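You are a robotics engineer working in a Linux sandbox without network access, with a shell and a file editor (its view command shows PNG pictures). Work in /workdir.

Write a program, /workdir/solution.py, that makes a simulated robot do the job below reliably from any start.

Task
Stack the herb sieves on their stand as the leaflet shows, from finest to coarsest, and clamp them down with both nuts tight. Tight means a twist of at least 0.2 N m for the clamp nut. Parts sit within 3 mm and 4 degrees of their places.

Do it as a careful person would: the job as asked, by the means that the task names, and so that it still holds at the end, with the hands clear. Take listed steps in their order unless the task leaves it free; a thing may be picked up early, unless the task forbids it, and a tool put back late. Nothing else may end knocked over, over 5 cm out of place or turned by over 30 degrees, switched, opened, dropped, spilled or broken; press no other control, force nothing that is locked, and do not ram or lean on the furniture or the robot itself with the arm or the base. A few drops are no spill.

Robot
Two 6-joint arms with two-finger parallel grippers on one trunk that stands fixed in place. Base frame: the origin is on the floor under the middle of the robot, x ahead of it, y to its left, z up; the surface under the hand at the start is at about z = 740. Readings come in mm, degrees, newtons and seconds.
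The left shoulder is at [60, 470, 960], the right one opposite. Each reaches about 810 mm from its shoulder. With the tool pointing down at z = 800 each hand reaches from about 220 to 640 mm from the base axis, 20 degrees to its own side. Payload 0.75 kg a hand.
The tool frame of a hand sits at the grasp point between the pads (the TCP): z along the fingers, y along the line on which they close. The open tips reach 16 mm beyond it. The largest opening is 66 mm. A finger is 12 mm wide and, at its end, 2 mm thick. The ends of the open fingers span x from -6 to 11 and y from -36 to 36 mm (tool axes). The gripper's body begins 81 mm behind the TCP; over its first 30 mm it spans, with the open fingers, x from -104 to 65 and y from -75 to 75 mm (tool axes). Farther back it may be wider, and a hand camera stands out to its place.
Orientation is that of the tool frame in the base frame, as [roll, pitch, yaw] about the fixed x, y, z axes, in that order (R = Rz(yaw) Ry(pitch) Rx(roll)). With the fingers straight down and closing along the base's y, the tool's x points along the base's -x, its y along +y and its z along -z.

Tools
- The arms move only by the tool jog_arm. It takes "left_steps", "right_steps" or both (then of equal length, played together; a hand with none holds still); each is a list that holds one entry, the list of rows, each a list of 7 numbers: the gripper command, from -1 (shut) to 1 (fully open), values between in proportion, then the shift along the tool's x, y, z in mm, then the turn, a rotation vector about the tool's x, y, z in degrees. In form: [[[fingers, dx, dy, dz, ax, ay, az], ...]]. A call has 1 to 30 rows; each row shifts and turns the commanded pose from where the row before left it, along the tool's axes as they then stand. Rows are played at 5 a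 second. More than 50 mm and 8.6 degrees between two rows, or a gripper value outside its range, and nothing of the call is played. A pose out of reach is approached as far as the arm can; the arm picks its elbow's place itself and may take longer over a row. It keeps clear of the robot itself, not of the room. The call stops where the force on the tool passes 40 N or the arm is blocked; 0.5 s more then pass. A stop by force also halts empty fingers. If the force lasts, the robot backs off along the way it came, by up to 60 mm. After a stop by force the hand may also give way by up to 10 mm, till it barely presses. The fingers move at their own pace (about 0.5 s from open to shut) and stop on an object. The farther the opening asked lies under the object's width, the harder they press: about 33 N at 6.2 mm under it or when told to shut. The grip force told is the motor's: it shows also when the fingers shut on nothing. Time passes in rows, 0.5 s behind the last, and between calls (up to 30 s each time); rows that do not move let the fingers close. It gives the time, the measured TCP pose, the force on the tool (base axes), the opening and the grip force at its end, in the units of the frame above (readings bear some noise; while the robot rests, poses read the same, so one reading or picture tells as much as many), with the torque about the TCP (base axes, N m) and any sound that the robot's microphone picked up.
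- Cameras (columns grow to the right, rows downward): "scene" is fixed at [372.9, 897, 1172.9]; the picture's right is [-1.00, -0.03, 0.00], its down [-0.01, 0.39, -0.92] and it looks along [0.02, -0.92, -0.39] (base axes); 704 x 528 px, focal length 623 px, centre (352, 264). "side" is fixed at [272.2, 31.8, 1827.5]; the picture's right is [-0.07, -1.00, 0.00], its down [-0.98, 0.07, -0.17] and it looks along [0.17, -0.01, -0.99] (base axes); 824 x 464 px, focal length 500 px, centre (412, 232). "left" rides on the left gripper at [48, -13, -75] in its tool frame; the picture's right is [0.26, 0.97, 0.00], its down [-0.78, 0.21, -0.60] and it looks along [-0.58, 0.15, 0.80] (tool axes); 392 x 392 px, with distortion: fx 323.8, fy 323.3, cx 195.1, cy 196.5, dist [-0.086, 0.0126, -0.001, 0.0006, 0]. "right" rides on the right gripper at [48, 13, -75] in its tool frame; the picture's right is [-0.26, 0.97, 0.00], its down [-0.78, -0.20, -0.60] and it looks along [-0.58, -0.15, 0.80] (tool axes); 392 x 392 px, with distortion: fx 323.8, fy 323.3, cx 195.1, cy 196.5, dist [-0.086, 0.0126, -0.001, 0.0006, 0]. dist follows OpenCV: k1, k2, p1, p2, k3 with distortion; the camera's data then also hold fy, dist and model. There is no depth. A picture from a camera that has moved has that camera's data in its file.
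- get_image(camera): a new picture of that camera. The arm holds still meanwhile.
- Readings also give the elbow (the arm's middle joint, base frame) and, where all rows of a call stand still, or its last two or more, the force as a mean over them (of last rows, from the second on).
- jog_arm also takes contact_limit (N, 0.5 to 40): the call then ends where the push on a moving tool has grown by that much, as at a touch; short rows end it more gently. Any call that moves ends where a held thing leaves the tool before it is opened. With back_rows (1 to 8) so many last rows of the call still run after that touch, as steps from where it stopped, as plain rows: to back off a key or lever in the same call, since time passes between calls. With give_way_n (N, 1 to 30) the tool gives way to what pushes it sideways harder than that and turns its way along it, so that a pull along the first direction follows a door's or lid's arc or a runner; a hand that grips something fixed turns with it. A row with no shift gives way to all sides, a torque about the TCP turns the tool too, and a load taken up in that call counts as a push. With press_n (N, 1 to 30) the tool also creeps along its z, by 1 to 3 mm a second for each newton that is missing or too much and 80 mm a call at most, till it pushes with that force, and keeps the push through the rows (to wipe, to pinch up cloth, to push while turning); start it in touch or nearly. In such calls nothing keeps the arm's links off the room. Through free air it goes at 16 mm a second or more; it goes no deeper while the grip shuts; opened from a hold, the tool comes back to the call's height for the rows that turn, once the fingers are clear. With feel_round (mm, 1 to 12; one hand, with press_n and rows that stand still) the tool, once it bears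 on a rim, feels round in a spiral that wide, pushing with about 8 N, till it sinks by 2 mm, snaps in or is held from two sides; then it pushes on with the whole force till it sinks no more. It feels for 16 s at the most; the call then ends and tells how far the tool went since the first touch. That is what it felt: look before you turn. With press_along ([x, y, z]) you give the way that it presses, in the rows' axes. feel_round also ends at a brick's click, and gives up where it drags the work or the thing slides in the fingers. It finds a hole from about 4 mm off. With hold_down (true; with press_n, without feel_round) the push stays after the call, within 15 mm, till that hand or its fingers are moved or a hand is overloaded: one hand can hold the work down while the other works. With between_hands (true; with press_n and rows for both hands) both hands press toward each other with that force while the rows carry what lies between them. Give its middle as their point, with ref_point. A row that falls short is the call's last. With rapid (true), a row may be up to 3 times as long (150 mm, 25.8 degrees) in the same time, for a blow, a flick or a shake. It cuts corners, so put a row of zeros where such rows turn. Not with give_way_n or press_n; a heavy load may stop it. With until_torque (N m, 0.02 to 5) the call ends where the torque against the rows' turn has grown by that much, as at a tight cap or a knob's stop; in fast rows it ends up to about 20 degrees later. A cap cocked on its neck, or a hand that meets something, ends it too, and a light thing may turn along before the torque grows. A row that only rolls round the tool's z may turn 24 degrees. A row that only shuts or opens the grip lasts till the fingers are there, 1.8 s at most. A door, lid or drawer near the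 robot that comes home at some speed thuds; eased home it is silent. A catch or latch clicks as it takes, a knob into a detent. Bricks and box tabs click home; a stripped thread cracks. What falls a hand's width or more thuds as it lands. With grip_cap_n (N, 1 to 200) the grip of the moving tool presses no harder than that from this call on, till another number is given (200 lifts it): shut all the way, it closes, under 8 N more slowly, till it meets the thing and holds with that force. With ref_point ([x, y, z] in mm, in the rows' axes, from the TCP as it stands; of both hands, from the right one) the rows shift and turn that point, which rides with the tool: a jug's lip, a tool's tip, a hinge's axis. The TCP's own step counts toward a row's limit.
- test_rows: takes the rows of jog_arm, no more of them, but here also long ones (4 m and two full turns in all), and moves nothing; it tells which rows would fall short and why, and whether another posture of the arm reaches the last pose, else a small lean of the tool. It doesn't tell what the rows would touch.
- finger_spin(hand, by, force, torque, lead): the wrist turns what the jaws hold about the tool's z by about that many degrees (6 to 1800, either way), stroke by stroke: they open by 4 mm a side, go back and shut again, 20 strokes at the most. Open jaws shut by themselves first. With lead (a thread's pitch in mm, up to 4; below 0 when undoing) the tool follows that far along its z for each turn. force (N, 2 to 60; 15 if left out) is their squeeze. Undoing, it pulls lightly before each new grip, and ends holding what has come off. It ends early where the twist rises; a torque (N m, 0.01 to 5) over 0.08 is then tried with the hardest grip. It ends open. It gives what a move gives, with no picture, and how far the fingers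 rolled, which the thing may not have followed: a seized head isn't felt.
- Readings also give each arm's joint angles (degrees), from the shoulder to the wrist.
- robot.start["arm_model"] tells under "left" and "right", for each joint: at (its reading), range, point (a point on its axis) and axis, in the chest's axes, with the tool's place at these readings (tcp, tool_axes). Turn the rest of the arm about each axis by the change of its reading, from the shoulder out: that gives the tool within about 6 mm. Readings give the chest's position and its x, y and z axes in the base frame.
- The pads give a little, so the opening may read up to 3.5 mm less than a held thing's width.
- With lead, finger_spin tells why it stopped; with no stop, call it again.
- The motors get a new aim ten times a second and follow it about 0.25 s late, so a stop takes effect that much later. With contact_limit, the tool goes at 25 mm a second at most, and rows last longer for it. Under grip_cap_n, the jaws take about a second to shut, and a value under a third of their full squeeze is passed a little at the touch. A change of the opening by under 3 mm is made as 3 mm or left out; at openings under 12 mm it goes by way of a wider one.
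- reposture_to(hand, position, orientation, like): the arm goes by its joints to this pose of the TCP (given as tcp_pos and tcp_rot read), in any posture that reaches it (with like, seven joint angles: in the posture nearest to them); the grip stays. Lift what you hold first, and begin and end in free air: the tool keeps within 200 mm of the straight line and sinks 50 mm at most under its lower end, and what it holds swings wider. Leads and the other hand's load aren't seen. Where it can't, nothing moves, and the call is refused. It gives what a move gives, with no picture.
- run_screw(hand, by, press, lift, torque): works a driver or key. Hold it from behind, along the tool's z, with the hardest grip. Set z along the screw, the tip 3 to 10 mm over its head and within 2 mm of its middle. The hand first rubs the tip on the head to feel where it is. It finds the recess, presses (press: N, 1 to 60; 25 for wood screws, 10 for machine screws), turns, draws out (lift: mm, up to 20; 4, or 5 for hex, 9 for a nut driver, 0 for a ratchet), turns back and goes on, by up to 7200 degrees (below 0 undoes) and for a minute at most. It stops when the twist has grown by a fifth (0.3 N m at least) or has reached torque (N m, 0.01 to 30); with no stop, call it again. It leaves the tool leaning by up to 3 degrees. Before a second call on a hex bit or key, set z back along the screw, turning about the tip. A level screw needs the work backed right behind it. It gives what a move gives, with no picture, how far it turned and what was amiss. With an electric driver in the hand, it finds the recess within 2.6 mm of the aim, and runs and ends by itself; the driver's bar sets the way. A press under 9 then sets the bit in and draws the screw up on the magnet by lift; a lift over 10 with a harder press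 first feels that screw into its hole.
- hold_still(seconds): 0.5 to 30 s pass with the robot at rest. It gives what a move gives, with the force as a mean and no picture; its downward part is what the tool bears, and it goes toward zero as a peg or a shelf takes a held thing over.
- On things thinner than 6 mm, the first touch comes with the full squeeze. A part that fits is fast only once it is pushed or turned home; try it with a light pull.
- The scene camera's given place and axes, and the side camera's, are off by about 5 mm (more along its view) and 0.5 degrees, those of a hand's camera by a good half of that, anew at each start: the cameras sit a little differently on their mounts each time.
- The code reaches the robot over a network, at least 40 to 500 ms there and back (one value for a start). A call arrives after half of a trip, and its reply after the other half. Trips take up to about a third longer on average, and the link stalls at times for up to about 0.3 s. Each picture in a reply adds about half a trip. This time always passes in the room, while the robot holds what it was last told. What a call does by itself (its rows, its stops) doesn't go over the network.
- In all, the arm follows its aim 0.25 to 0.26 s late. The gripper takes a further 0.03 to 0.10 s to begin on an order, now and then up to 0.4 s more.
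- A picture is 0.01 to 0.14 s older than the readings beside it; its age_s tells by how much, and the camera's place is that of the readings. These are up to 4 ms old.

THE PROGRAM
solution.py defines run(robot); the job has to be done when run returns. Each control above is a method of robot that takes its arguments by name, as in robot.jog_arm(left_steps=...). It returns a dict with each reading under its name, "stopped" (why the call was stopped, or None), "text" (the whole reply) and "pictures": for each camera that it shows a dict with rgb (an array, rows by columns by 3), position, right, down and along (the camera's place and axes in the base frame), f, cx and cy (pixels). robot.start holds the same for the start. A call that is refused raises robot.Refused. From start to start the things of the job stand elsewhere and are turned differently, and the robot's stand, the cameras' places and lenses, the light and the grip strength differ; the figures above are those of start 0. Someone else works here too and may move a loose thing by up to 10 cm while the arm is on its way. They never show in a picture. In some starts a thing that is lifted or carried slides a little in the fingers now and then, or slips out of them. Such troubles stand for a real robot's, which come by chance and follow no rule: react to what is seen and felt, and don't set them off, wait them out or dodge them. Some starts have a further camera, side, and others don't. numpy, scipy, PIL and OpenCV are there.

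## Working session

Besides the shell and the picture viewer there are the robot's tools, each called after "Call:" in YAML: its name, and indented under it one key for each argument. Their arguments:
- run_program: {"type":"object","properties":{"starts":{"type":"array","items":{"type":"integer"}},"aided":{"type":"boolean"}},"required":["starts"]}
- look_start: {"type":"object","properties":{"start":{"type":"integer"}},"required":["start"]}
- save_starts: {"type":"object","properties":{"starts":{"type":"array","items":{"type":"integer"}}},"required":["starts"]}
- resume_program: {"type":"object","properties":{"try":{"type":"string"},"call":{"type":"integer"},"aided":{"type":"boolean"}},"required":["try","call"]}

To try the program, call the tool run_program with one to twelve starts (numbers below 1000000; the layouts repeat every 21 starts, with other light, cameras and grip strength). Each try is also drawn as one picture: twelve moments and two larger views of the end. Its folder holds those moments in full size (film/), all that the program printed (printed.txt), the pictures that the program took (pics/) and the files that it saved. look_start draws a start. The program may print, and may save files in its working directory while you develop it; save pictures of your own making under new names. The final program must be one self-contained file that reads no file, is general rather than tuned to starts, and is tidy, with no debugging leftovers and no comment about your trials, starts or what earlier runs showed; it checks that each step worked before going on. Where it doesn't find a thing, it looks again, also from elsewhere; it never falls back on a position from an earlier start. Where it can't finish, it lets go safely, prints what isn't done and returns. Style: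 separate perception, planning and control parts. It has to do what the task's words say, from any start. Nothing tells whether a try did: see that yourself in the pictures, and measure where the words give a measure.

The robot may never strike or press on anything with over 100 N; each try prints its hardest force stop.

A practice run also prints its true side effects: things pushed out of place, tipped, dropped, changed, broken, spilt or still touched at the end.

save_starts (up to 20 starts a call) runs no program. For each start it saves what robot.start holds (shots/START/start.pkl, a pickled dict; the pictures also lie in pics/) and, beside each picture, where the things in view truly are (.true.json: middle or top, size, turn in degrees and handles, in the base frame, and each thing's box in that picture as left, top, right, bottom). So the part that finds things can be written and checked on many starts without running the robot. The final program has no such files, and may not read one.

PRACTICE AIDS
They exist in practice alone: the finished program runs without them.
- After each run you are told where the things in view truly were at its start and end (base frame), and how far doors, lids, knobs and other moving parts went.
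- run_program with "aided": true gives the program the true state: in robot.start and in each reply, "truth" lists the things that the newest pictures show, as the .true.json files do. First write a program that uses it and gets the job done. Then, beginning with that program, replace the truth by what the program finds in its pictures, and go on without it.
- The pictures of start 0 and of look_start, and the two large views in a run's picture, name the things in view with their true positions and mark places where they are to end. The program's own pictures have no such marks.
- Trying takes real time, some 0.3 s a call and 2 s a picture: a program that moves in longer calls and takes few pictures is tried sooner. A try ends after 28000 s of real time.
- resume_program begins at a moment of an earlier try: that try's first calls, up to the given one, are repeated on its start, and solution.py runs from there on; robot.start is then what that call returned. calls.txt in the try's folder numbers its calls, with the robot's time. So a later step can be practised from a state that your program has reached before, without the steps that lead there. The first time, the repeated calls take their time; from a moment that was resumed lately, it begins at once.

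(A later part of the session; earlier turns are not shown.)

```bash
cd /workdir; ls; ls src dev runs; wc -l src/*.py dev/*.py; cat src/p0_head.py
```

```text
dev
pics
runs
shots
solution.py
src
start0
v
dev:
a1.py
a2.py
a3.py
a4.py
a5.py
base.py
cam.py
data.py
e1.py
e2.py
e3.py
e4.py
e5.py
e6.py
f1.py
lib.py
mock.py
mont.py
see.py
t1.py
truth.py

runs:
003_start9
004_start0
005_start0
006_start0
007_start11
007_start2
007_start4
007_start9
008_start6
009_start6
010_start0
010_start2
010_start4
011_start0

src:
p0_head.py
p1_see.py
p2_plan.py
  110 src/p0_head.py
  486 src/p1_see.py
  351 src/p2_plan.py
   24 dev/a1.py
   63 dev/a2.py
   14 dev/a3.py
   46 dev/a4.py
   21 dev/a5.py
  126 dev/base.py
   17 dev/cam.py
    8 dev/data.py
   34 dev/e1.py
   55 dev/e2.py
   28 dev/e3.py
   23 dev/e4.py
   21 dev/e5.py
   25 dev/e6.py
   26 dev/f1.py
   15 dev/lib.py
   26 dev/mock.py
   12 dev/mont.py
  141 dev/see.py
   27 dev/t1.py
    8 dev/truth.py
 1707 total
"""Stack the herb sieves on their stand, finest first, and clamp them with the bar and both nuts.

The file has four parts: perception (finds things and calibrates the arms with the hand cameras),
planning (grips and collision-free paths), control (moves the soft arms) and the job itself.
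Lengths are in mm and angles in degrees. Poses are 4x4 matrices in the base frame.
"""
import heapq
import itertools
import math

import cv2
import numpy as np
from scipy import ndimage

# ---------------------------------------------------------------------------------------------
# The things of the job. A part's frame is at the middle of its underside, z up, x along it.
# ---------------------------------------------------------------------------------------------

TABLE = 740.0
SIEVES = ("green", "red", "blue", "yellow", "purple", "orange")  # 0.5, 1, 2, 4, 6 and 8 mm mesh
STACK_ORDER = ("pan",) + SIEVES + ("lid",)
RING_RADIUS, RING_BORE, RING_HEIGHT = 39.1, 36.2, 26.0  # the pan and the sieves
SKIRT_RADIUS, SKIRT_HEIGHT = 35.6, 8.0
LID_TOP, KNOB_RADIUS, KNOB_TOP = 10.0, 10.0, 27.0
BAR_LENGTH, BAR_WIDTH, BEAM_BOTTOM, BAR_TOP = 160.0, 24.0, 21.0, 31.4
NUT_RADIUS, NUT_HEIGHT = 12.5, 18.0
PLATE_LENGTH, PLATE_WIDTH, PLATE_BOTTOM, PLATE_TOP = 162.7, 108.4, 6.0, 17.8
SEAT_RADIUS, SEAT_TOP = 40.5, 26.2
ROD_OFFSET, ROD_RADIUS, ROD_TOP = 64.0, 4.0, 214.0

# The robot
SHOULDER = np.array([60.0, 470.0, 0.0])  # the left one, from the chest
UPPER_ARM, FOREARM, HAND, ELBOW_SET = 305.9, 300.0, 199.7, 11.3
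FINGER_TIP, WIDE_OPEN = 16.0, 66.0

# ---------------------------------------------------------------------------------------------
# Geometry
# ---------------------------------------------------------------------------------------------


def pose(rotation=np.eye(3), place=(0, 0, 0)):
    matrix = np.eye(4)
    matrix[:3, :3], matrix[:3, 3] = rotation, place
    return matrix


def shift(x=0.0, y=0.0, z=0.0):
    return pose(place=(x, y, z))


def turn(axis, angle):
    """Rotation about the x, y or z axis (0, 1, 2)."""
    c, s = math.cos(math.radians(angle)), math.sin(math.radians(angle))
    i, j = (axis + 1) % 3, (axis + 2) % 3
    matrix = np.eye(4)
    matrix[i, i], matrix[i, j], matrix[j, i], matrix[j, j] = c, -s, s, c
    return matrix


def nudge(step):
    """The pose that a shift and a rotation vector make."""
    return pose(cv2.Rodrigues(np.radians(np.asarray(step[3:], float)))[0], step[:3])


def rotation_vector(matrix):
    axis = np.array([matrix[2, 1] - matrix[1, 2], matrix[0, 2] - matrix[2, 0], matrix[1, 0] - matrix[0, 1]]) / 2
    sine = np.linalg.norm(axis)
    return axis * math.degrees(math.atan2(sine, (np.trace(matrix[:3, :3]) - 1) / 2)) / max(sine, 1e-12)


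def inverse(matrix):
    return pose(matrix[:3, :3].T, -matrix[:3, :3].T @ matrix[:3, 3])


def transform(matrix, points):
    return np.asarray(points, float) @ matrix[:3, :3].T + matrix[:3, 3]


def standing(x, y, z=TABLE, yaw=0.0):
    return shift(x, y, z) @ turn(2, yaw)


def yaw_of(matrix):
    return math.degrees(math.atan2(matrix[1, 0], matrix[0, 0]))


def lean_of(matrix):
    return math.degrees(math.acos(min(1.0, matrix[2, 2])))


def bearing(vector):
    return math.degrees(math.atan2(vector[1], vector[0]))


def wrap(angle, period=360.0):
    return (angle + period / 2) % period - period / 2


def unit(vectors):
    return vectors / (np.linalg.norm(vectors, axis=-1, keepdims=True) + 1e-12)


def ramp(value, zero, one):
    return np.clip((value - zero) / (one - zero), 0, 1)


class Failure(Exception):
    """A step did not work."""
```

```bash
cd /workdir; cat src/p1_see.py
```

```text
# ---------------------------------------------------------------------------------------------
# Perception: colours, outlines and the fit of outlines to pictures
# ---------------------------------------------------------------------------------------------

WOOD_FROM_GREY = np.array([0.18, -0.35])  # log(R/G) and log(B/G) of the table, less those of grey
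PAINTS = {  # hue, its half range and the least saturation, in the same log colour plane
    "red": (-9, 22, 0.55), "orange": (-55, 14, 0.75), "yellow": (-84, 12, 0.68),
    "green": (-140, 35, 0.3), "blue": (140, 35, 0.28), "purple": (52, 35, 0.28)}
GAMMA = 2.2


def log_colour(rgb):
    logs = np.log(cv2.GaussianBlur(rgb.astype(np.float32), (0, 0), 0.9) + 4)
    return logs[..., 0] - logs[..., 1], logs[..., 2] - logs[..., 1], logs.max(-1)


def wood_colour(images):
    """The commonest wood-like colour in one camera's images. It gives that camera's colour cast."""
    reds, blues = np.arange(0.06, 0.44, 0.01), np.arange(-0.68, -0.24, 0.01)
    counts = 0
    for image in images:
        red, blue, light = log_colour(image)
        lit = light > math.log(50)
        counts = counts + np.histogram2d(red[lit], blue[lit], [reds, blues])[0]
    i, j = np.unravel_index(ndimage.gaussian_filter(counts, 1.5).argmax(), counts.shape)
    return np.array([reds[i], blues[j]]) + 0.005


def sample(image, pixels):
    """Bilinear samples of an image at an array of pixel places."""
    flat = np.clip(pixels, -1e4, 1e4).astype(np.float32).reshape(-1, 2)
    count = len(flat)
    flat = np.vstack([flat, np.zeros((512 - count % 512, 2), np.float32)]).reshape(-1, 512, 2)
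    values = cv2.remap(image, flat, None, cv2.INTER_LINEAR, borderMode=cv2.BORDER_REPLICATE)
    return values.reshape((-1,) + image.shape[2:])[:count].reshape(pixels.shape[:-1] + image.shape[2:])


class Slack:
    """A small unknown correction of a pose (shift, rotation vector), with the spread expected of each part."""

    def __init__(self, *spread):
        self.spread = np.array(spread, float)
        self.value = np.zeros(6)
        self.doubt = self.spread.copy()


def matrix_of(link):
    return nudge(link.value) if isinstance(link, Slack) else link


def compose(chain):
    """The pose at the end of a chain of fixed poses and slacks."""
    matrix = np.eye(4)
    for link in chain:
        matrix = matrix @ matrix_of(link)
    return matrix


class View:
    """One picture, with its lens, the chain that leads to its camera and its colour classes."""

    def __init__(self, picture, wood, hand, mount, opening):
        self.rgb, self.hand, self.chain, self.opening = picture["rgb"], hand, hand + mount, opening
        self.focal = np.array([picture["f"], picture.get("fy", picture["f"])])
        self.centre = np.array([picture["cx"], picture["cy"]])
        self.distortion = np.array(picture.get("dist", np.zeros(5)), float)
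        self.size = np.array(self.rgb.shape[1::-1])
        red, blue, self.light = log_colour(self.rgb)
        self.red, self.blue = red - wood[0] + WOOD_FROM_GREY[0], blue - wood[1] + WOOD_FROM_GREY[1]
        on_wood = np.hypot(red - wood[0], blue - wood[1]) < 0.1
        self.light -= np.median(self.light[on_wood]) if on_wood.sum() > 500 else math.log(150)
        self.linear = cv2.GaussianBlur((self.rgb.astype(np.float32) / 255) ** GAMMA, (0, 0), 0.6)
        self.maps = {}
        self.fingers = np.zeros(self.rgb.shape[:2], np.float32)
        for side in (1, -1):
            corners = transform(inverse(compose(mount)), finger_hull(opening, side))
            hull = cv2.convexHull(self.project(corners[corners[:, 2] > 12]).astype(np.int32))
            cv2.fillConvexPoly(self.fingers, hull, 1.0)

    def map(self, name):
        """How well each pixel fits a colour class, from 0 to 1."""
        if name not in self.maps:
            saturation, lit = np.hypot(self.red, self.blue), ramp(self.light, -1.15, -0.75)
            if name == "dark":
                fits = (1 - lit) * ramp(saturation, 0.55, 0.35)
            elif name == "grey":
                fits = lit * ramp(saturation, 0.27, 0.15)
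            elif name == "wood":
                off = np.hypot(self.red - 0.2, (self.blue + 0.39) * 0.7)
                fits = ramp(off, 0.2, 0.11) * ramp(self.light, -1.5, -1.1)
            else:
                hue, width, least = PAINTS[name]
                off = np.abs(wrap(np.degrees(np.arctan2(self.blue, self.red)) - hue))
                fits = ramp(off, width + 4, width - 4) * ramp(saturation, least - 0.1, least + 0.1)
                fits = fits * ramp(self.light, -2.4, -1.9)
            self.maps[name] = fits.astype(np.float32)
        return self.maps[name]

    def project(self, points):
        """The pixels of points given in the camera's frame."""
        depth = np.maximum(points[..., 2], 1.0)
        x, y = points[..., 0] / depth, points[..., 1] / depth
        k1, k2, p1, p2, k3 = self.distortion
        r2 = np.minimum(x * x + y * y, 2.0)
        gain = 1 + r2 * (k1 + r2 * (k2 + r2 * k3))
        bent = [x * gain + 2 * p1 * x * y + p2 * (r2 + 2 * x * x), y * gain + p1 * (r2 + 2 * y * y) + 2 * p2 * x * y]
        return np.stack(bent, -1) * self.focal + self.centre

    def pixels(self, points):
        """The pixels of points given in the base frame."""
        return self.project(transform(inverse(compose(self.chain)), points))

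    def on_level(self, pixels, z):
        """Where the rays of pixels meet a level plane."""
        lens = np.array([[self.focal[0], 0, self.centre[0]], [0, self.focal[1], self.centre[1]], [0, 0, 1]])
        flat = cv2.undistortPoints(np.asarray(pixels, float).reshape(-1, 1, 2), lens, self.distortion)[:, 0]
        camera = compose(self.chain)
        rays = np.c_[flat, np.ones(len(flat))] @ camera[:3, :3].T
        return camera[:3, 3] + rays * (z - camera[2, 3]) / np.minimum(rays[:, 2:], -1e-3)

    def within(self, pixels):
        return ((pixels > 2) & (pixels < self.size - 3)).all(-1)

    def shows(self, pixels):
        return self.within(pixels) & (sample(self.fingers, pixels) < 0.5)


# A shape is a list of functions. Each takes the camera's place in the thing's frame and gives the points,
# tangents and outward directions of a piece of the outline, and the colour class just inside it (None: any).


def circle(radius, z, count):
    angles = (np.arange(count) + 0.5) * 2 * math.pi / count
    out = np.c_[np.cos(angles), np.sin(angles), np.zeros(count)]
    return out * radius + [0, 0, z], np.c_[-out[:, 1], out[:, 0], out[:, 2]], out


def segment(start, end, out, step=4.0):
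    start, end = np.array(start, float), np.array(end, float)
    count = max(2, int(np.linalg.norm(end - start) / step))
    points = start + (end - start) * ((np.arange(count) + 0.5) / count)[:, None]
    return points, np.tile(unit(end - start), (count, 1)), np.tile(np.array(out, float), (count, 1))


def joined(pieces, colour):
    pieces = pieces or [(np.zeros((0, 3)),) * 3]
    return tuple(np.vstack(arrays) for arrays in zip(*pieces)) + (colour,)


def line(start, end, out, colour, step=4.0):
    return lambda eye: segment(start, end, out, step) + (colour,)


def disc(radius, z, colour, count=72, at=(0, 0), hole=False):
    points, tangents, out = circle(radius, z, count)
    return lambda eye: (points + [*at, 0], tangents, -out if hole else out, colour)


def turned(rings, colour, count=72):
    """The round edges of a turned thing that lie on its silhouette. Rings are (radius, z)."""
    def piece(eye):
        pieces = []
        for radius, z in rings:
            points, tangents, out = circle(radius, z, count)
            across = unit(np.cross(tangents, points - eye))
            across *= np.sign((across * out).sum(1))[:, None]
            outermost = np.ones(count, bool)
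            for other_radius, other_z in rings:
                outermost &= (across * out).sum(1) * (other_radius - radius) + across[:, 2] * (other_z - z) < 1e-6
            pieces.append((points[outermost], tangents[outermost], across[outermost]))
        return joined(pieces, colour)
    return piece


def flanks(radius, low, high, colour, at=(0, 0), step=2.5):
    """The two straight sides of an upright cylinder."""
    def piece(eye):
        towards = eye[:2] - at
        if np.linalg.norm(towards) < radius * 1.05:
            return joined([], colour)
        half = math.degrees(math.acos(radius / np.linalg.norm(towards)))
        outs = [turn(2, bearing(towards) + side * half)[:3, 0] for side in (1, -1)]
        return joined([segment(out * radius + [*at, low], out * radius + [*at, high], out, step) for out in outs], colour)
    return piece


def block(length, width, low, high, colour):
    """The edges of a box that lie on its silhouette."""
    middle, half, axes = np.array([0, 0, (low + high) / 2]), np.array([length, width, high - low]) / 2, np.eye(3)

    def piece(eye):
        pieces, towards = [], eye - middle
        for i, a, b in itertools.product(range(3), (-1, 1), (-1, 1)):
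            j, k = (i + 1) % 3, (i + 2) % 3
            if (a * towards[j] > half[j]) != (b * towards[k] > half[k]):
                centre, along = middle + a * half[j] * axes[j] + b * half[k] * axes[k], (half[i] - 1) * axes[i]
                pieces.append(segment(centre - along, centre + along, a * axes[j] + b * axes[k]))
        return joined(pieces, colour)
    return piece


def sieve_shape(colour):
    rings = [(RING_RADIUS, RING_HEIGHT), (RING_RADIUS, SKIRT_HEIGHT), (SKIRT_RADIUS, 1.5), (SKIRT_RADIUS - 1.5, 0)]
    return [turned(rings, colour), flanks(RING_RADIUS, SKIRT_HEIGHT + 1, RING_HEIGHT - 1, colour)]


SHAPES = {
    **{colour: sieve_shape(colour) for colour in SIEVES},
    "pan": [disc(RING_RADIUS, RING_HEIGHT, "grey")],
    "lid": [disc(RING_RADIUS, LID_TOP, "grey"), turned([(KNOB_RADIUS, LID_TOP), (KNOB_RADIUS, KNOB_TOP)], "dark", 24)],
    "bar": [block(BAR_LENGTH, BAR_WIDTH, BEAM_BOTTOM, BAR_TOP, "dark")],
    "nut": [disc(NUT_RADIUS, NUT_HEIGHT, "grey", 36)],
    "stand": [block(PLATE_LENGTH, PLATE_WIDTH, PLATE_BOTTOM, PLATE_TOP, "grey"),
              turned([(SEAT_RADIUS, PLATE_TOP), (SEAT_RADIUS, SEAT_TOP)], "dark")]}


def finger_section(z):
    """A finger's front edge, back edge (tool x) and thickness at a place along the tool."""
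    return -2.4 - 0.35 * (FINGER_TIP - z), 7.2 + 0.21 * (FINGER_TIP - z), 3.0 + 0.41 * (FINGER_TIP - z)


def finger_hull(opening, side):
    """Points that enclose one finger, with a little margin, in the tool's frame."""
    z = np.linspace(FINGER_TIP + 0.7, -58.0, 16)
    front, back, thickness = finger_section(z)
    return np.vstack([np.c_[x, side * (opening / 2 + y) + 0 * z, z]
                      for x in (front - 0.8, back + 0.8) for y in (-0.7, thickness + 3)])


def finger_shape(opening):
    """The two long edges of each finger that the hand's own camera sees against the table."""
    edges = [((-3.3, 0.45, 13.4), (-18.5, 4.6, -30.2), (-1, -1, 0)), ((7.8, 6.6, 12.8), (17.2, 24.9, -32.0), (1, 1, 0))]
    aside = np.array([0, opening / 2, 0])
    return [line((start + aside) * mirror, (end + aside) * mirror, out * mirror, "dark", 2.0)
            for start, end, out in edges for mirror in np.array([[1, 1, 1], [1, -1, 1]])]


class Sighting:
    """A shape at the end of a chain, as one view shows it."""

    def __init__(self, view, shape, chain, masked=True):
        self.view, self.shape, self.chain, self.masked = view, shape, chain, masked
        self.points, self.expected = np.zeros((0, 3)), 0

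    def in_camera(self):
        return inverse(compose(self.view.chain)) @ compose(self.chain)

    def outline(self):
        """Each piece's points, their pixels and the outward directions in the picture, and its colour class."""
        relative, view = self.in_camera(), self.view
        eye = inverse(relative)[:3, 3]
        for piece in self.shape:
            points, tangents, out, colour = piece(eye)
            across = unit(np.cross(tangents, points - eye))
            across *= np.sign((across * out).sum(1))[:, None]
            pixels, ahead, beside = (view.project(transform(relative, points + 0.1 * d)) for d in (0, tangents, across))
            normals = unit((ahead - pixels)[:, ::-1] * [-1, 1])
            normals *= np.sign((normals * (beside - pixels)).sum(1))[:, None]
            front = transform(relative, points)[:, 2] > 15
            yield points[front], pixels[front], normals[front], colour

    def match(self, width):
        """Looks across the outline, up to width pixels each way, for edges with the right colour inside."""
        view, found, self.expected = self.view, [], 0
        offsets = np.arange(-width - 2.5, width + 2.51, 0.5)
        for points, pixels, normals, colour in self.outline():
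            shown = view.shows(pixels) if self.masked else view.within(pixels)
            points, pixels, normals = points[shown], pixels[shown], normals[shown]
            self.expected += len(points)
            probes = pixels[:, None] + normals[:, None] * offsets[:, None]
            colours = sample(view.linear, probes)
            slope = np.linalg.norm(colours[:, 2:] - colours[:, :-2], axis=2)[:, 3:-3]
            middle = slope[:, 1:-1]
            contrast = middle / (np.linalg.norm(colours, axis=2)[:, 5:-5] + 0.02)
            fits = np.ones_like(middle)
            if colour:
                member = sample(view.map(colour), probes)
                fits = (member[:, :-10] + member[:, 2:-8]) * (2 - member[:, 10:] - member[:, 8:-2]) / 4
            if self.masked:
                fits = fits * view.shows(probes[:, 5:-5])
            score = (middle >= slope[:, :-2]) * (middle > slope[:, 2:]) * ramp(contrast, 0.02, 0.08) * fits
            score = score * np.sqrt(contrast) * np.exp(-0.5 * (offsets[5:-5] / width) ** 2)
            i, j = np.arange(len(points)), score.argmax(1)
            before, peak, after = slope[i, j], slope[i, j + 1], slope[i, j + 2]
            along = offsets[5:-5][j] + 0.25 * (before - after) / np.minimum(before - 2 * peak + after, -1e-9)
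            good = (score[i, j] > 0) & (fits[i, j] > 0.2)
            found.append((points[good], (pixels + normals * along[:, None])[good], normals[good], fits[i, j][good]))
        self.points, self.edges, self.normals, self.weights = (np.concatenate(arrays) for arrays in zip(*found))

    def misfit(self, relative, moved=0.0):
        return ((self.view.project(transform(relative, self.points + moved)) - self.edges) * self.normals).sum(1)

    def hits(self):
        return int((np.abs(self.misfit(self.in_camera())) < 1.2).sum()) if len(self.points) else 0

    def equations(self, scale):
        """Robust normal equations for a small motion of the thing in its own frame."""
        relative = self.in_camera()
        misfit = self.misfit(relative)
        slope = np.array([self.misfit(relative, step) - misfit for step in np.eye(3) * 0.01]).T * 100
        jacobian = np.c_[slope, np.radians(np.cross(self.points, slope))]
        # Neighbouring points err alike, so a long outline counts for no more than 40 points of 0.5 px.
        weights = self.weights / (1 + (misfit / scale) ** 2) ** 2 * min(1.0, 40 / len(misfit)) / 0.5 ** 2
        return jacobian.T @ (jacobian * weights[:, None]), jacobian.T @ (weights * misfit)

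    def levers(self):
        """For each slack in the two chains, how it moves the thing against the camera."""
        to_thing = inverse(compose(self.chain))
        for sign, chain in ((1, self.chain), (-1, self.view.chain)):
            frame = to_thing
            for link in chain:
                frame = frame @ matrix_of(link)
                if isinstance(link, Slack):
                    spin = frame[:3, :3] * np.linalg.det(frame[:3, :3])
                    lever = np.zeros((6, 6))
                    lever[:3, :3], lever[3:, 3:] = frame[:3, :3], spin
                    lever[:3, 3:] = np.radians(np.cross(frame[:3, 3], spin.T).T)
                    yield link, sign * lever


def adjust(sightings, slacks, scales):
    """Sets the slacks so that the outlines meet the edges matched to them. One robust step for each scale (px)."""
    index = {slack: 6 * k for k, slack in enumerate(slacks)}
    spread = np.concatenate([slack.spread for slack in slacks])
    for scale in scales:
        normal, pull = np.zeros((len(spread), len(spread))), np.zeros(len(spread))
        for sighting in sightings:
            if len(sighting.points):
                levers = np.zeros((6, len(spread)))
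                for slack, lever in sighting.levers():
                    if slack in index:
                        levers[:, index[slack]:index[slack] + 6] += lever * slack.spread
                stiffness, force = sighting.equations(scale)
                normal += levers.T @ stiffness @ levers
                pull += levers.T @ force
        values = np.concatenate([slack.value for slack in slacks]) / np.maximum(spread, 1e-9)
        covariance = np.linalg.inv(normal + np.eye(len(spread)))
        step, doubt = -spread * (covariance @ (pull + values)), spread * np.sqrt(np.diag(covariance))
        for slack, k in index.items():
            slack.value, slack.doubt = slack.value + step[k:k + 6], doubt[k:k + 6]


def fit(sightings, slacks, widths=(6, 3, 2)):
    """Matches and adjusts in turn, with ever narrower searches."""
    for width in widths:
        for sighting in sightings:
            sighting.match(width)
        adjust(sightings, slacks, [width, max(0.7, width * 0.4)])


# ---------------------------------------------------------------------------------------------
# Perception: finding the things
# ---------------------------------------------------------------------------------------------

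BLOBS = {  # the colour class that gives a thing away, and the height and width of that patch
    **{colour: (colour, 16.0, 2 * RING_RADIUS) for colour in SIEVES},
    "pan": ("grey", RING_HEIGHT, 2 * RING_RADIUS), "lid": ("grey", LID_TOP, 2 * RING_RADIUS),
    "nut": ("grey", NUT_HEIGHT, 2 * NUT_RADIUS), "bar": ("dark", BAR_TOP - 5, BAR_LENGTH * 0.8),
    "stand": ("dark", SEAT_TOP - 4, 2 * SEAT_RADIUS)}
OBLONG = ("bar", "stand")


def seeds(view, kind):
    """Rough poses on the table of the patches that could be this kind of thing."""
    colour, height, width = BLOBS[kind]
    mask = ((view.map(colour) > 0.5) & (view.fingers < 0.5)).astype(np.uint8)
    stats = cv2.connectedComponentsWithStats(cv2.morphologyEx(mask, cv2.MORPH_CLOSE, np.ones((3, 3))))[2][1:]
    for left, top, columns, rows, area in stats:
        place = view.on_level([[left + columns / 2, top + rows / 2]], TABLE + height)[0]
        distance = np.linalg.norm(place - compose(view.chain)[:3, 3])
        size = width * view.focal[0] / distance
        if distance < 800 and 0.45 < max(columns, rows) / size < 1.9 and area > 0.04 * size ** 2:
            yield standing(place[0], place[1])


def slide_to_colours(view, shape, guess, reach, scales=(1.0,), yaws=(0.0,)):
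    """The pose near a guess at which the outline best encloses its colours. Reach is in mm."""
    camera = compose(view.chain)
    middle = transform(inverse(camera), guess[:3, 3])
    reach = min(reach * view.focal[0] / max(middle[2], 30.0), 90.0)
    band = max(1.5, reach / 10)
    moves = np.stack(np.meshgrid(*[np.linspace(-reach, reach, 15)] * 2), -1).reshape(-1, 2)
    best_score, best = -1.0, guess
    for yaw, scale in itertools.product(yaws, scales):
        trial = guess @ turn(2, yaw)
        trial[:3, 3] = transform(camera, middle / scale)
        score = np.zeros(len(moves))
        for _, pixels, normals, colour in Sighting(view, shape, [trial]).outline():
            if colour and len(pixels):
                probes, out = moves[:, None] + pixels[::2], band * normals[::2]
                member = view.map(colour)
                score += (sample(member, probes - out) * (1 - sample(member, probes + out)) * view.shows(probes)).sum(1)
        if score.max() > best_score:
            best_score, best = score.max(), trial
            aside = np.append(moves[score.argmax()] / view.focal * middle[2], 0)
            best[:3, 3] = transform(camera, (middle + aside) / scale)
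    return best


def looks_real(sighting, kind):
    """Whether enough of a fitted outline was found, with the table round it and the right inside."""
    view, pieces = sighting.view, list(sighting.outline())
    whole = sum(len(piece[0]) for piece in pieces)
    if sighting.expected < 0.5 * whole or sighting.hits() < max(14, 0.55 * sighting.expected):
        return False
    _, pixels, normals, _ = pieces[0]
    outside = pixels + normals * max(3.0, 0.08 * np.ptp(pixels, axis=0).max())
    if sample(view.map("wood"), outside)[view.shows(outside)].sum() < 0.2 * len(pixels):
        return False
    if kind in ("pan", "lid"):
        middle = view.pixels(transform(compose(sighting.chain), circle(5.0, KNOB_TOP - 3, 8)[0]))
        return view.shows(middle).all() and (sample(view.map("dark"), middle).mean() > 0.5) == (kind == "lid")
    return True


def sight(view, kind, guess, reach, calibrated=True, any_yaw=False):
    """Fits one thing that stands on the table near a guess. Gives the sighting, or None."""
    yaws = (np.arange(0, 180, 7.5) if any_yaw else (-6, 0, 6)) if kind in OBLONG else (0,)
    found = slide_to_colours(view, SHAPES[kind], guess, reach, (1.0,) if calibrated else (0.87, 1.0, 1.15), yaws)
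    if calibrated:
        eye, ray = compose(view.chain)[:3, 3], found[:3, 3] - compose(view.chain)[:3, 3]
        found[:3, 3] = eye + ray * (guess[2, 3] - eye[2]) / min(ray[2], -1.0)
    loose = (1.0, 0.3, 0.3) if calibrated else (30.0, 4.0, 4.0)
    slack = Slack(25, 25, *loose, 8 * (kind in OBLONG))
    sighting = Sighting(view, SHAPES[kind], [found, slack])
    fit([sighting], [slack], (8, 5, 3, 2))
    return sighting if looks_real(sighting, kind) and abs(slack.value[2]) < 4 * loose[0] else None


def detect(view, kinds, calibrated=True):
    """All sightings of these kinds of things on the table in a view, as (kind, sighting)."""
    found = []
    for kind in kinds:
        for guess in seeds(view, kind):
            sighting = sight(view, kind, guess, 0.35 * BLOBS[kind][2], calibrated, any_yaw=True)
            if sighting and not any(kind == other and apart(place_of(sighting), place_of(seen)) < 15 for other, seen in found):
                found.append((kind, sighting))
    return found


def place_of(sighting):
    return compose(sighting.chain)


def apart(a, b):
    return math.hypot(a[0, 3] - b[0, 3], a[1, 3] - b[1, 3])


def level(matrix, z=TABLE):
    return standing(matrix[0, 3], matrix[1, 3], z, yaw_of(matrix))


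def agreeing(sightings, radius):
    """Groups sightings by place, the best supported group first."""
    groups = []
    while sightings:
        near = [[b for b in sightings if apart(place_of(a), place_of(b)) < radius] for a in sightings]
        groups.append(sorted(max(near, key=lambda group: sum(s.hits() for s in group)), key=Sighting.hits, reverse=True))
        sightings = [s for s in sightings if s not in groups[-1]]
    return groups


def calibrate(views, arm_slacks, kinds, calibrated):
    """Fits the arms' errors and the things' places to all views at once. Gives (kind, pose) of what was found."""
    seen = [pair for view in views for pair in detect(view, kinds, calibrated)]
    things, sightings, slacks = [], [], arm_slacks + [link for view in views for link in view.hand[-2:-1]]
    for kind in kinds:
        groups = agreeing([s for k, s in seen if k == kind], 20 if calibrated else 150)
        for group in groups[:2 if kind == "nut" else 1]:
            chain = [level(place_of(group[0])), Slack(60, 60, 0, 0, 0, 10 * (kind in OBLONG))]
            for sighting in group:
                if kind in OBLONG:
                    half_turns = round(wrap(yaw_of(place_of(sighting)) - yaw_of(chain[0])) / 180)
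                else:
                    half_turns = (yaw_of(place_of(sighting)) - yaw_of(chain[0])) / 180
                sighting.points = transform(turn(2, 180 * half_turns), sighting.points)
                sighting.chain = chain
            things.append((kind, chain))
            sightings += group
            slacks.append(chain[1])
    adjust(sightings, slacks, (4, 2) if calibrated else (200, 60, 20, 8, 4, 2))
    if calibrated:
        fit(sightings, slacks, (3, 2))
    return [(kind, compose(chain)) for kind, chain in things], sightings
```

```bash
cd /workdir; cat src/p2_plan.py
```

```text
# ---------------------------------------------------------------------------------------------
# Planning: the arm's kinematics and shape
# ---------------------------------------------------------------------------------------------

JOINT_AXES = (2, 1, 1, 0, 1, 0)
JOINT_LOW = np.array([-150.0, -60.0, 24.0, -120.0, 10.0, -165.0])
JOINT_HIGH = np.array([150.0, 66.0, 165.0, 120.0, 116.0, 165.0])
LINKS = [np.eye(4), np.eye(4),
         turn(1, ELBOW_SET) @ shift(z=UPPER_ARM) @ turn(1, -ELBOW_SET - 90), shift(x=FOREARM), np.eye(4), np.eye(4)]
FLANGE = turn(1, 90)
TOOL_DOWN = np.diag([-1.0, 1.0, -1.0, 1.0])
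GAZE = unit(np.array([-0.42, 0.12, 0.9]))  # from the left camera through the gap between the open fingers


def tool_pose(place, heading, tilt):
    """The tool with its closing axis level. It points down, and by tilt outwards along heading."""
    return shift(*place) @ turn(2, heading) @ turn(1, -tilt) @ TOOL_DOWN


def joint_frames(shoulder, joints):
    frames = [shift(*shoulder)]
    for link, axis, angle in zip(LINKS, JOINT_AXES, joints):
        frames.append(frames[-1] @ link @ turn(axis, angle))
    return frames[1:]


def forward(shoulder, joints):
    return joint_frames(shoulder, joints)[-1] @ FLANGE @ shift(z=HAND)


def backward(shoulder, tool):
    """The joints that bring the tool to a pose, with elbow and wrist bent the usual way; None if too far."""
    wrist = tool[:3, 3] - HAND * tool[:3, 2] - shoulder
    distance = np.linalg.norm(wrist)
    if not 60 < distance < UPPER_ARM + FOREARM - 0.5:
        return None
    at_shoulder = math.degrees(math.acos((UPPER_ARM ** 2 + distance ** 2 - FOREARM ** 2) / (2 * UPPER_ARM * distance)))
    at_elbow = math.degrees(math.acos((UPPER_ARM ** 2 + FOREARM ** 2 - distance ** 2) / (2 * UPPER_ARM * FOREARM)))
    swing = bearing(wrist)
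    lift = math.degrees(math.acos(wrist[2] / distance)) - at_shoulder - ELBOW_SET
    bend = 180 - at_elbow + ELBOW_SET
    rest = (turn(2, swing) @ turn(1, lift + bend - 90)).T @ tool @ FLANGE.T
    return np.array([swing, lift, bend, bearing([-rest[2, 0], rest[1, 0]]),
                     math.degrees(math.acos(np.clip(rest[0, 0], -1, 1))), bearing([rest[0, 2], rest[0, 1]])])


def finger_balls(opening):
    """Balls (x, y, z, radius) that fill the fingers, in the tool's frame."""
    balls = []
    for z in (13.5, 8, 1, -8, -19, -32, -46, -58):
        front, back, thickness = finger_section(z)
        radius = min(thickness / 2, 14.0)
        balls += [(x, side * (opening / 2 + radius), z, radius + 0.5)
                  for x in (front + radius, back - radius) for side in (1, -1)]
    return np.array(balls)


def body_balls(side):
    """Balls that fill the rest of the hand: the rail, both cameras and the wrist."""
    balls = [(x, y, -83, 18) for x in (-8, 8) for y in range(-60, 61, 20)]
    balls += [(x, y, -98, 13) for x in (-25, 25) for y in (-30, 0, 30)]
    balls += [(53, -13 * side, -80, 17), (32, -8 * side, -88, 10), (-50, 0, -128, 18), (-8, 0, -120, 35)]
    balls += [(-5, 0, -160, 43), (0, 0, -200, 43)] + [(x, y, z, 23) for x, z in ((-100, -118), (-78, -126)) for y in (-8, 8)]
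    return np.array(balls, float)


def part_balls(kind):
    """Balls that fill a carried part, in its own frame."""
    if kind == "nut":
        return np.array([(0, 0, 9, 13.0)])
    if kind == "bar":
        return np.array([(x, 0, 25, 12.0) for x in range(-68, 69, 17)] + [(x, 0, 11, 12.0) for x in (-25, 25)])
    return np.c_[circle(RING_RADIUS - 12, 12.0, 12)[0], np.full(12, 13.0)]


def moved_balls(matrix, balls):
    return np.c_[transform(matrix, balls[:, :3]), balls[:, 3]]


class Kinematics:
    """One arm's true geometry: the nominal one with the errors that the calibration finds."""

    def __init__(self, side, chest, mount):
        self.side, self.nominal_shoulder = side, chest + SHOULDER * [1, side, 1]
        self.base = Slack(20, 10, 10, 0, 0, 0)
        self.zeros = [Slack(0, 0, 0, *np.eye(3)[axis] * spread) for axis, spread in zip(JOINT_AXES, (1, 0.7, 0.7, 4, 4, 4))]
        self.mount = [Slack(2.5, 2.5, 2.5, 0.3, 0.3, 0.3), mount]
        self.body = body_balls(side)

    def slacks(self):
        return [self.base, *self.zeros, self.mount[0]]

    def shoulder(self):
        return self.nominal_shoulder + self.base.value[:3]

    def offsets(self):
        return np.array([zero.value[3 + axis] for zero, axis in zip(self.zeros, JOINT_AXES)])

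    def chain(self, read_joints, read_tool):
        """The chain to the tool for one reading. Its last slack is the play that the calibration leaves."""
        chain = [shift(*self.nominal_shoulder), self.base]
        for link, axis, angle, zero in zip(LINKS, JOINT_AXES, read_joints, self.zeros):
            chain += [link @ turn(axis, angle), zero]
        finer = inverse(forward(self.nominal_shoulder, read_joints)) @ read_tool
        return chain + [FLANGE, Slack(0.5, 0.5, 0.5, 0.12, 0.12, 0.12), shift(z=HAND) @ finer]

    def tool(self, joints):
        return forward(self.shoulder(), joints)

    def solve(self, tool, spare=0.0):
        """The true joints for a tool pose, or None where they would come within spare of their limits."""
        joints = backward(self.shoulder(), tool)
        if joints is None:
            return None
        read = joints - self.offsets()
        return joints if (read > JOINT_LOW + spare).all() and (read < JOINT_HIGH - spare).all() else None

    def balls(self, joints, opening, load=None):
        """The balls of the fingers with their load (balls in the tool's frame), and those of the hand and arm."""
        frames = joint_frames(self.shoulder(), joints)
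        tool = frames[-1] @ FLANGE @ shift(z=HAND)
        shoulder, elbow, wrist = (frames[k][:3, 3] for k in (1, 2, 3))
        limbs = [(*(wrist + (elbow - wrist) * t), 44 if t < 0.4 else 34) for t in np.linspace(0.15, 1, 7)]
        limbs += [(*(elbow + (shoulder - elbow) * t), 34) for t in (0.15, 0.3, 0.45, 0.6)]
        fingers = finger_balls(opening) if load is None else np.vstack([finger_balls(opening), load])
        return moved_balls(tool, fingers), np.vstack([moved_balls(tool, self.body), limbs])

    def gazing(self, target, distance, heading, tilt):
        """The tool pose from which the hand's camera sees a point between the fingers."""
        tool = tool_pose((0, 0, 0), heading, tilt)
        ahead = compose(self.mount)[:3, 3] + GAZE * [1, self.side, 1] * distance
        return shift(*(target - transform(tool, ahead))) @ tool


# ---------------------------------------------------------------------------------------------
# Planning: what stands in the way, and paths round it
# ---------------------------------------------------------------------------------------------

CELL = 10.0
GRID = np.stack(np.meshgrid(np.arange(150, 1000, CELL), np.arange(-900, 900, CELL), indexing="ij"), -1)
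PLATFORM_FRONT, PLATFORM_DROP = 195.0, 122.0  # the robot's platform, from the base axis and under the shoulders
OPEN_GROUND = 430.0  # nothing tall stands nearer to the robot than this
TALL = 280.0


def cell_of(places):
    cells = np.round((np.asarray(places)[..., :2] - GRID[0, 0]) / CELL).astype(int)
    return tuple(np.moveaxis(np.clip(cells, 0, np.array(GRID.shape[:2]) - 1), -1, 0))


class Thing:
    def __init__(self, kind, place):
        self.kind, self.place, self.fitted = kind, place, False

    def posts(self):
        """Upright cylinders (x, y, radius, top) that cover the thing."""
        if self.kind == "bar":
            posts = [(x, 0, 15, BAR_TOP) for x in range(-70, 71, 14)]
        elif self.kind == "stand":
            posts = [(x, y, 26, PLATE_TOP + 5) for x in (-62, -21, 21, 62) for y in (-35, 0, 35)]
            posts += [(0, 0, SEAT_RADIUS, SEAT_TOP)] + [(x, 0, ROD_RADIUS, ROD_TOP) for x in (-ROD_OFFSET, ROD_OFFSET)]
        elif self.kind == "lid":
            posts = [(0, 0, RING_RADIUS, LID_TOP), (0, 0, KNOB_RADIUS, KNOB_TOP)]
        else:
            posts = [(0, 0, NUT_RADIUS, NUT_HEIGHT) if self.kind == "nut" else (0, 0, RING_RADIUS, RING_HEIGHT)]
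        posts = np.array(posts, float)
        return np.c_[transform(level(self.place), posts[:, :3] * [1, 1, 0])[:, :2], posts[:, 2], posts[:, 3] + self.place[2, 3]]


def posts_of(things):
    return np.vstack([thing.posts() for thing in things] + [[(-1e4, 0, 1, 0)]])


def gap_to_posts(balls, posts):
    aside = np.hypot(balls[:, None, 0] - posts[:, 0], balls[:, None, 1] - posts[:, 1]) - posts[:, 2]
    above = balls[:, None, 2] - posts[:, 3]
    return (np.where((aside > 0) & (above > 0), np.hypot(aside, above), np.maximum(aside, above)) - balls[:, None, 3]).min()


def gap_between(balls, others):
    return (np.linalg.norm(balls[:, None, :3] - others[:, :3], axis=2) - balls[:, None, 3] - others[:, 3]).min()


class World:
    """The things found so far, and which of the table is known to be clear."""

    def __init__(self):
        self.things = []
        self.to_edge = np.zeros(GRID.shape[:2])
        self.to_tall = OPEN_GROUND - GRID[..., 0]
        self.tall_top = TABLE + ROD_TOP

    def one(self, kind):
        return next((thing for thing in self.things if thing.kind == kind), None)

    def map_table(self, views):
        """Takes for table what was seen as wood or lies by a known thing. The rest may be tall, like the leaflet."""
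        floor = np.dstack([GRID, np.full(GRID.shape[:2], TABLE)])
        clear = np.zeros(GRID.shape[:2], bool)
        for view in views:
            pixels, ahead = view.pixels(floor), transform(inverse(compose(view.chain)), floor)[..., 2] > 50
            clear |= ahead & view.shows(pixels) & (sample(cv2.blur(view.map("wood"), (5, 5)), pixels) > 0.7)
        for x, y, radius, _ in posts_of(self.things):
            clear |= np.hypot(GRID[..., 0] - x, GRID[..., 1] - y) < radius + 15
        unknown = ndimage.binary_opening(np.pad(~clear, 4, constant_values=True), np.ones((7, 7)))[4:-4, 4:-4]
        self.to_edge = ndimage.distance_transform_edt(~unknown) * CELL
        tall = unknown & (GRID[..., 0] > OPEN_GROUND)
        self.to_tall = (ndimage.distance_transform_edt(~tall) - ndimage.distance_transform_edt(tall)) * CELL
        self.tall_top = TABLE + TALL

    def free_spots(self, radius, without=()):
        """Places on the table with this much room round them."""
        posts = posts_of([thing for thing in self.things if thing not in without])
        room = (np.linalg.norm(GRID[:, :, None] - posts[:, :2], axis=3) - posts[:, 2]).min(2)
        return GRID[(np.minimum(room, self.to_edge - CELL) > radius) & (GRID[..., 0] > PLATFORM_FRONT + radius + 30)]


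class Space:
    """The room that one arm has: the world and the other arm, less the things that its fingers are to touch."""

    def __init__(self, world, model, others, opening, load=None, touching=None, carried=None):
        self.world, self.model, self.others, self.opening, self.load = world, model, others, opening, load
        things = [thing for thing in world.things if thing is not carried]
        self.posts = posts_of(things)
        self.finger_posts = posts_of([thing for thing in things if thing not in (touching or ())])
        self.touches_table = touching is not None

    def gap(self, joints):
        """The least distance of the arm from anything."""
        fingers, body = self.model.balls(joints, self.opening, self.load)
        balls = np.vstack([fingers, body])
        low = body if self.touches_table else balls
        platform = np.maximum(balls[:, 0] - PLATFORM_FRONT, balls[:, 2] - self.model.nominal_shoulder[2] + PLATFORM_DROP)
        tall = np.maximum(self.world.to_tall[cell_of(balls)], balls[:, 2] - self.world.tall_top)
        gaps = [gap_to_posts(fingers, self.finger_posts), gap_to_posts(body, self.posts), (low[:, 2] - low[:, 3]).min() - TABLE,
                (np.minimum(platform - 10, tall) - balls[:, 3]).min()]
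        if self.others is not None:
            gaps.append(gap_between(balls, self.others) - 15)
        return min(gaps)

    def cost(self, tools, least=4.0):
        """How awkward a series of tool poses is; infinite if one is out of reach or too near to something."""
        postures = [self.model.solve(tool, spare=4.0) for tool in tools]
        if any(joints is None for joints in postures):
            return math.inf
        gap = math.inf
        for joints in postures:
            gap = min(gap, self.gap(joints))
            if gap < least:
                return math.inf
        _, _, bend, roll, pitch, spin = postures[0]
        strain = ramp(bend, 60, 28) ** 2 + ramp(pitch, 35, 12) ** 2 + (roll / 90) ** 2 + 0.5 * (spin / 120) ** 2
        return strain + 3 * ramp(gap, 24, 0) ** 2

    def travel(self, start, end):
        """About how far the hand moves between two postures."""
        return float(np.linalg.norm((end - start) * [9, 8, 6, 2.5, 3.5, 2]))

    def route(self, start, goal, margin=22.0):
        """The postures to pass on a clear way from start to goal."""
        ends = [(joints, self.gap(joints) - 2) for joints in (start, goal)]

        def clear(a, b):
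            for t in np.linspace(0, 1, int(self.travel(a, b) / 18) + 2)[1:]:
                joints = a + (b - a) * t
                if self.gap(joints) < min(margin, *(gap + 0.12 * self.travel(end, joints) for end, gap in ends)):
                    return False
            return True

        if clear(start, goal):
            return [goal]
        nodes = [start, goal] + self.detours(start, goal)
        reached, edges = {}, [(0.0, 0.0, 0, 0)]
        while edges:
            _, length, node, before = heapq.heappop(edges)
            if node in reached or (node and not clear(nodes[before], nodes[node])):
                continue
            reached[node] = reached[before] + [nodes[node]] if node else []
            if node == 1:
                return reached[node]
            for other, joints in enumerate(nodes):
                total = length + self.travel(nodes[node], joints) + 40
                if other not in reached:
                    heapq.heappush(edges, (total + self.travel(joints, goal), total, other, node))
        if margin > 10:
            return self.route(start, goal, margin / 2)
        raise Failure("there is no clear way for the arm")

    def detours(self, start, goal):
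        """Postures above and behind the start, the goal and the middle of the way."""
        postures = []
        for joints in (start, goal, (start + goal) / 2):
            tool = self.model.tool(joints)
            inward = unit((self.model.shoulder() - tool[:3, 3]) * [1, 1, 0])
            for way, back, up in itertools.product((inward, [-1, 0, 0]), (0, 60, 150), (0, 40, 100, 180, 270)):
                posture = self.model.solve(shift(*np.multiply(way, back)) @ shift(z=up) @ tool)
                if posture is not None and (back or (up and way is inward)) and self.gap(posture) > 10:
                    postures.append(posture)
        return postures


# ---------------------------------------------------------------------------------------------
# Planning: grips
# ---------------------------------------------------------------------------------------------

GRASPS = {  # height of the fingertips, the part's top, the gripped width and the opening to come with
    "ring": (12.0, RING_HEIGHT, RING_RADIUS - RING_BORE, 22.0),
    "lid": (LID_TOP + 3.5, KNOB_TOP, 2 * KNOB_RADIUS, 42.0),
    "bar": (BEAM_BOTTOM - 4, BAR_TOP, BAR_WIDTH, 46.0),
    "nut": (5.0, NUT_HEIGHT, 2 * NUT_RADIUS, 46.0)}
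TILTS = (0, 10, 20, 28, 35, 41, 46, 51, 56)
LIFT = 50.0


class Grip:
    """How a hand holds a kind of part: the tool's tilt, and for a ring the side whose wall is pinched."""

    def __init__(self, kind, tilt, side):
        self.kind, self.tilt, self.side = kind, tilt, side
        floor, top, self.width, self.opening = GRASPS.get(kind, GRASPS["ring"])
        tool = tool_pose((0, 0, 0), 0, tilt)
        z = np.linspace(FINGER_TIP, -30, 47)
        edges = transform(tool, np.vstack([np.c_[x, 0 * z, z] for x in finger_section(z)[:2]]))
        lowest = edges[edges[:, 2].argmin()]
        patch = edges[edges[:, 2] < lowest[2] + top - floor, 0]
        ahead = (patch.min() + patch.max()) / 2 if side else (lowest[0] - 2) * ramp(tilt, 0, 30)
        self.tool = shift(-ahead, -side * (RING_RADIUS + RING_BORE) / 2, floor - lowest[2]) @ tool

    def at(self, place, heading):
        """The tool's pose on a part that stands at a place."""
        return level(place, place[2, 3]) @ turn(2, heading - yaw_of(place)) @ self.tool

    def load(self):
        return moved_balls(inverse(self.tool), part_balls(self.kind))

    def headings(self, model, place):
        if self.kind == "bar":
            return [yaw_of(place), yaw_of(place) + 180]
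        return bearing(place[:3, 3] - model.shoulder()) + np.arange(-72, 73, 8)

    def best(self, space, place, way):
        """The least awkward heading at a place, as (cost, tool pose). The way holds the shifts passed before."""
        tools = [self.at(place, heading) for heading in self.headings(space.model, place)]
        options = [(space.cost([tool] + [shift(*step) @ tool for step in way]), tool) for tool in tools]
        return min(options, key=lambda option: option[0])


def grips_for(kind):
    return [Grip(kind, tilt, side) for tilt in TILTS for side in ((0,) if kind in GRASPS else (1, -1))]
```

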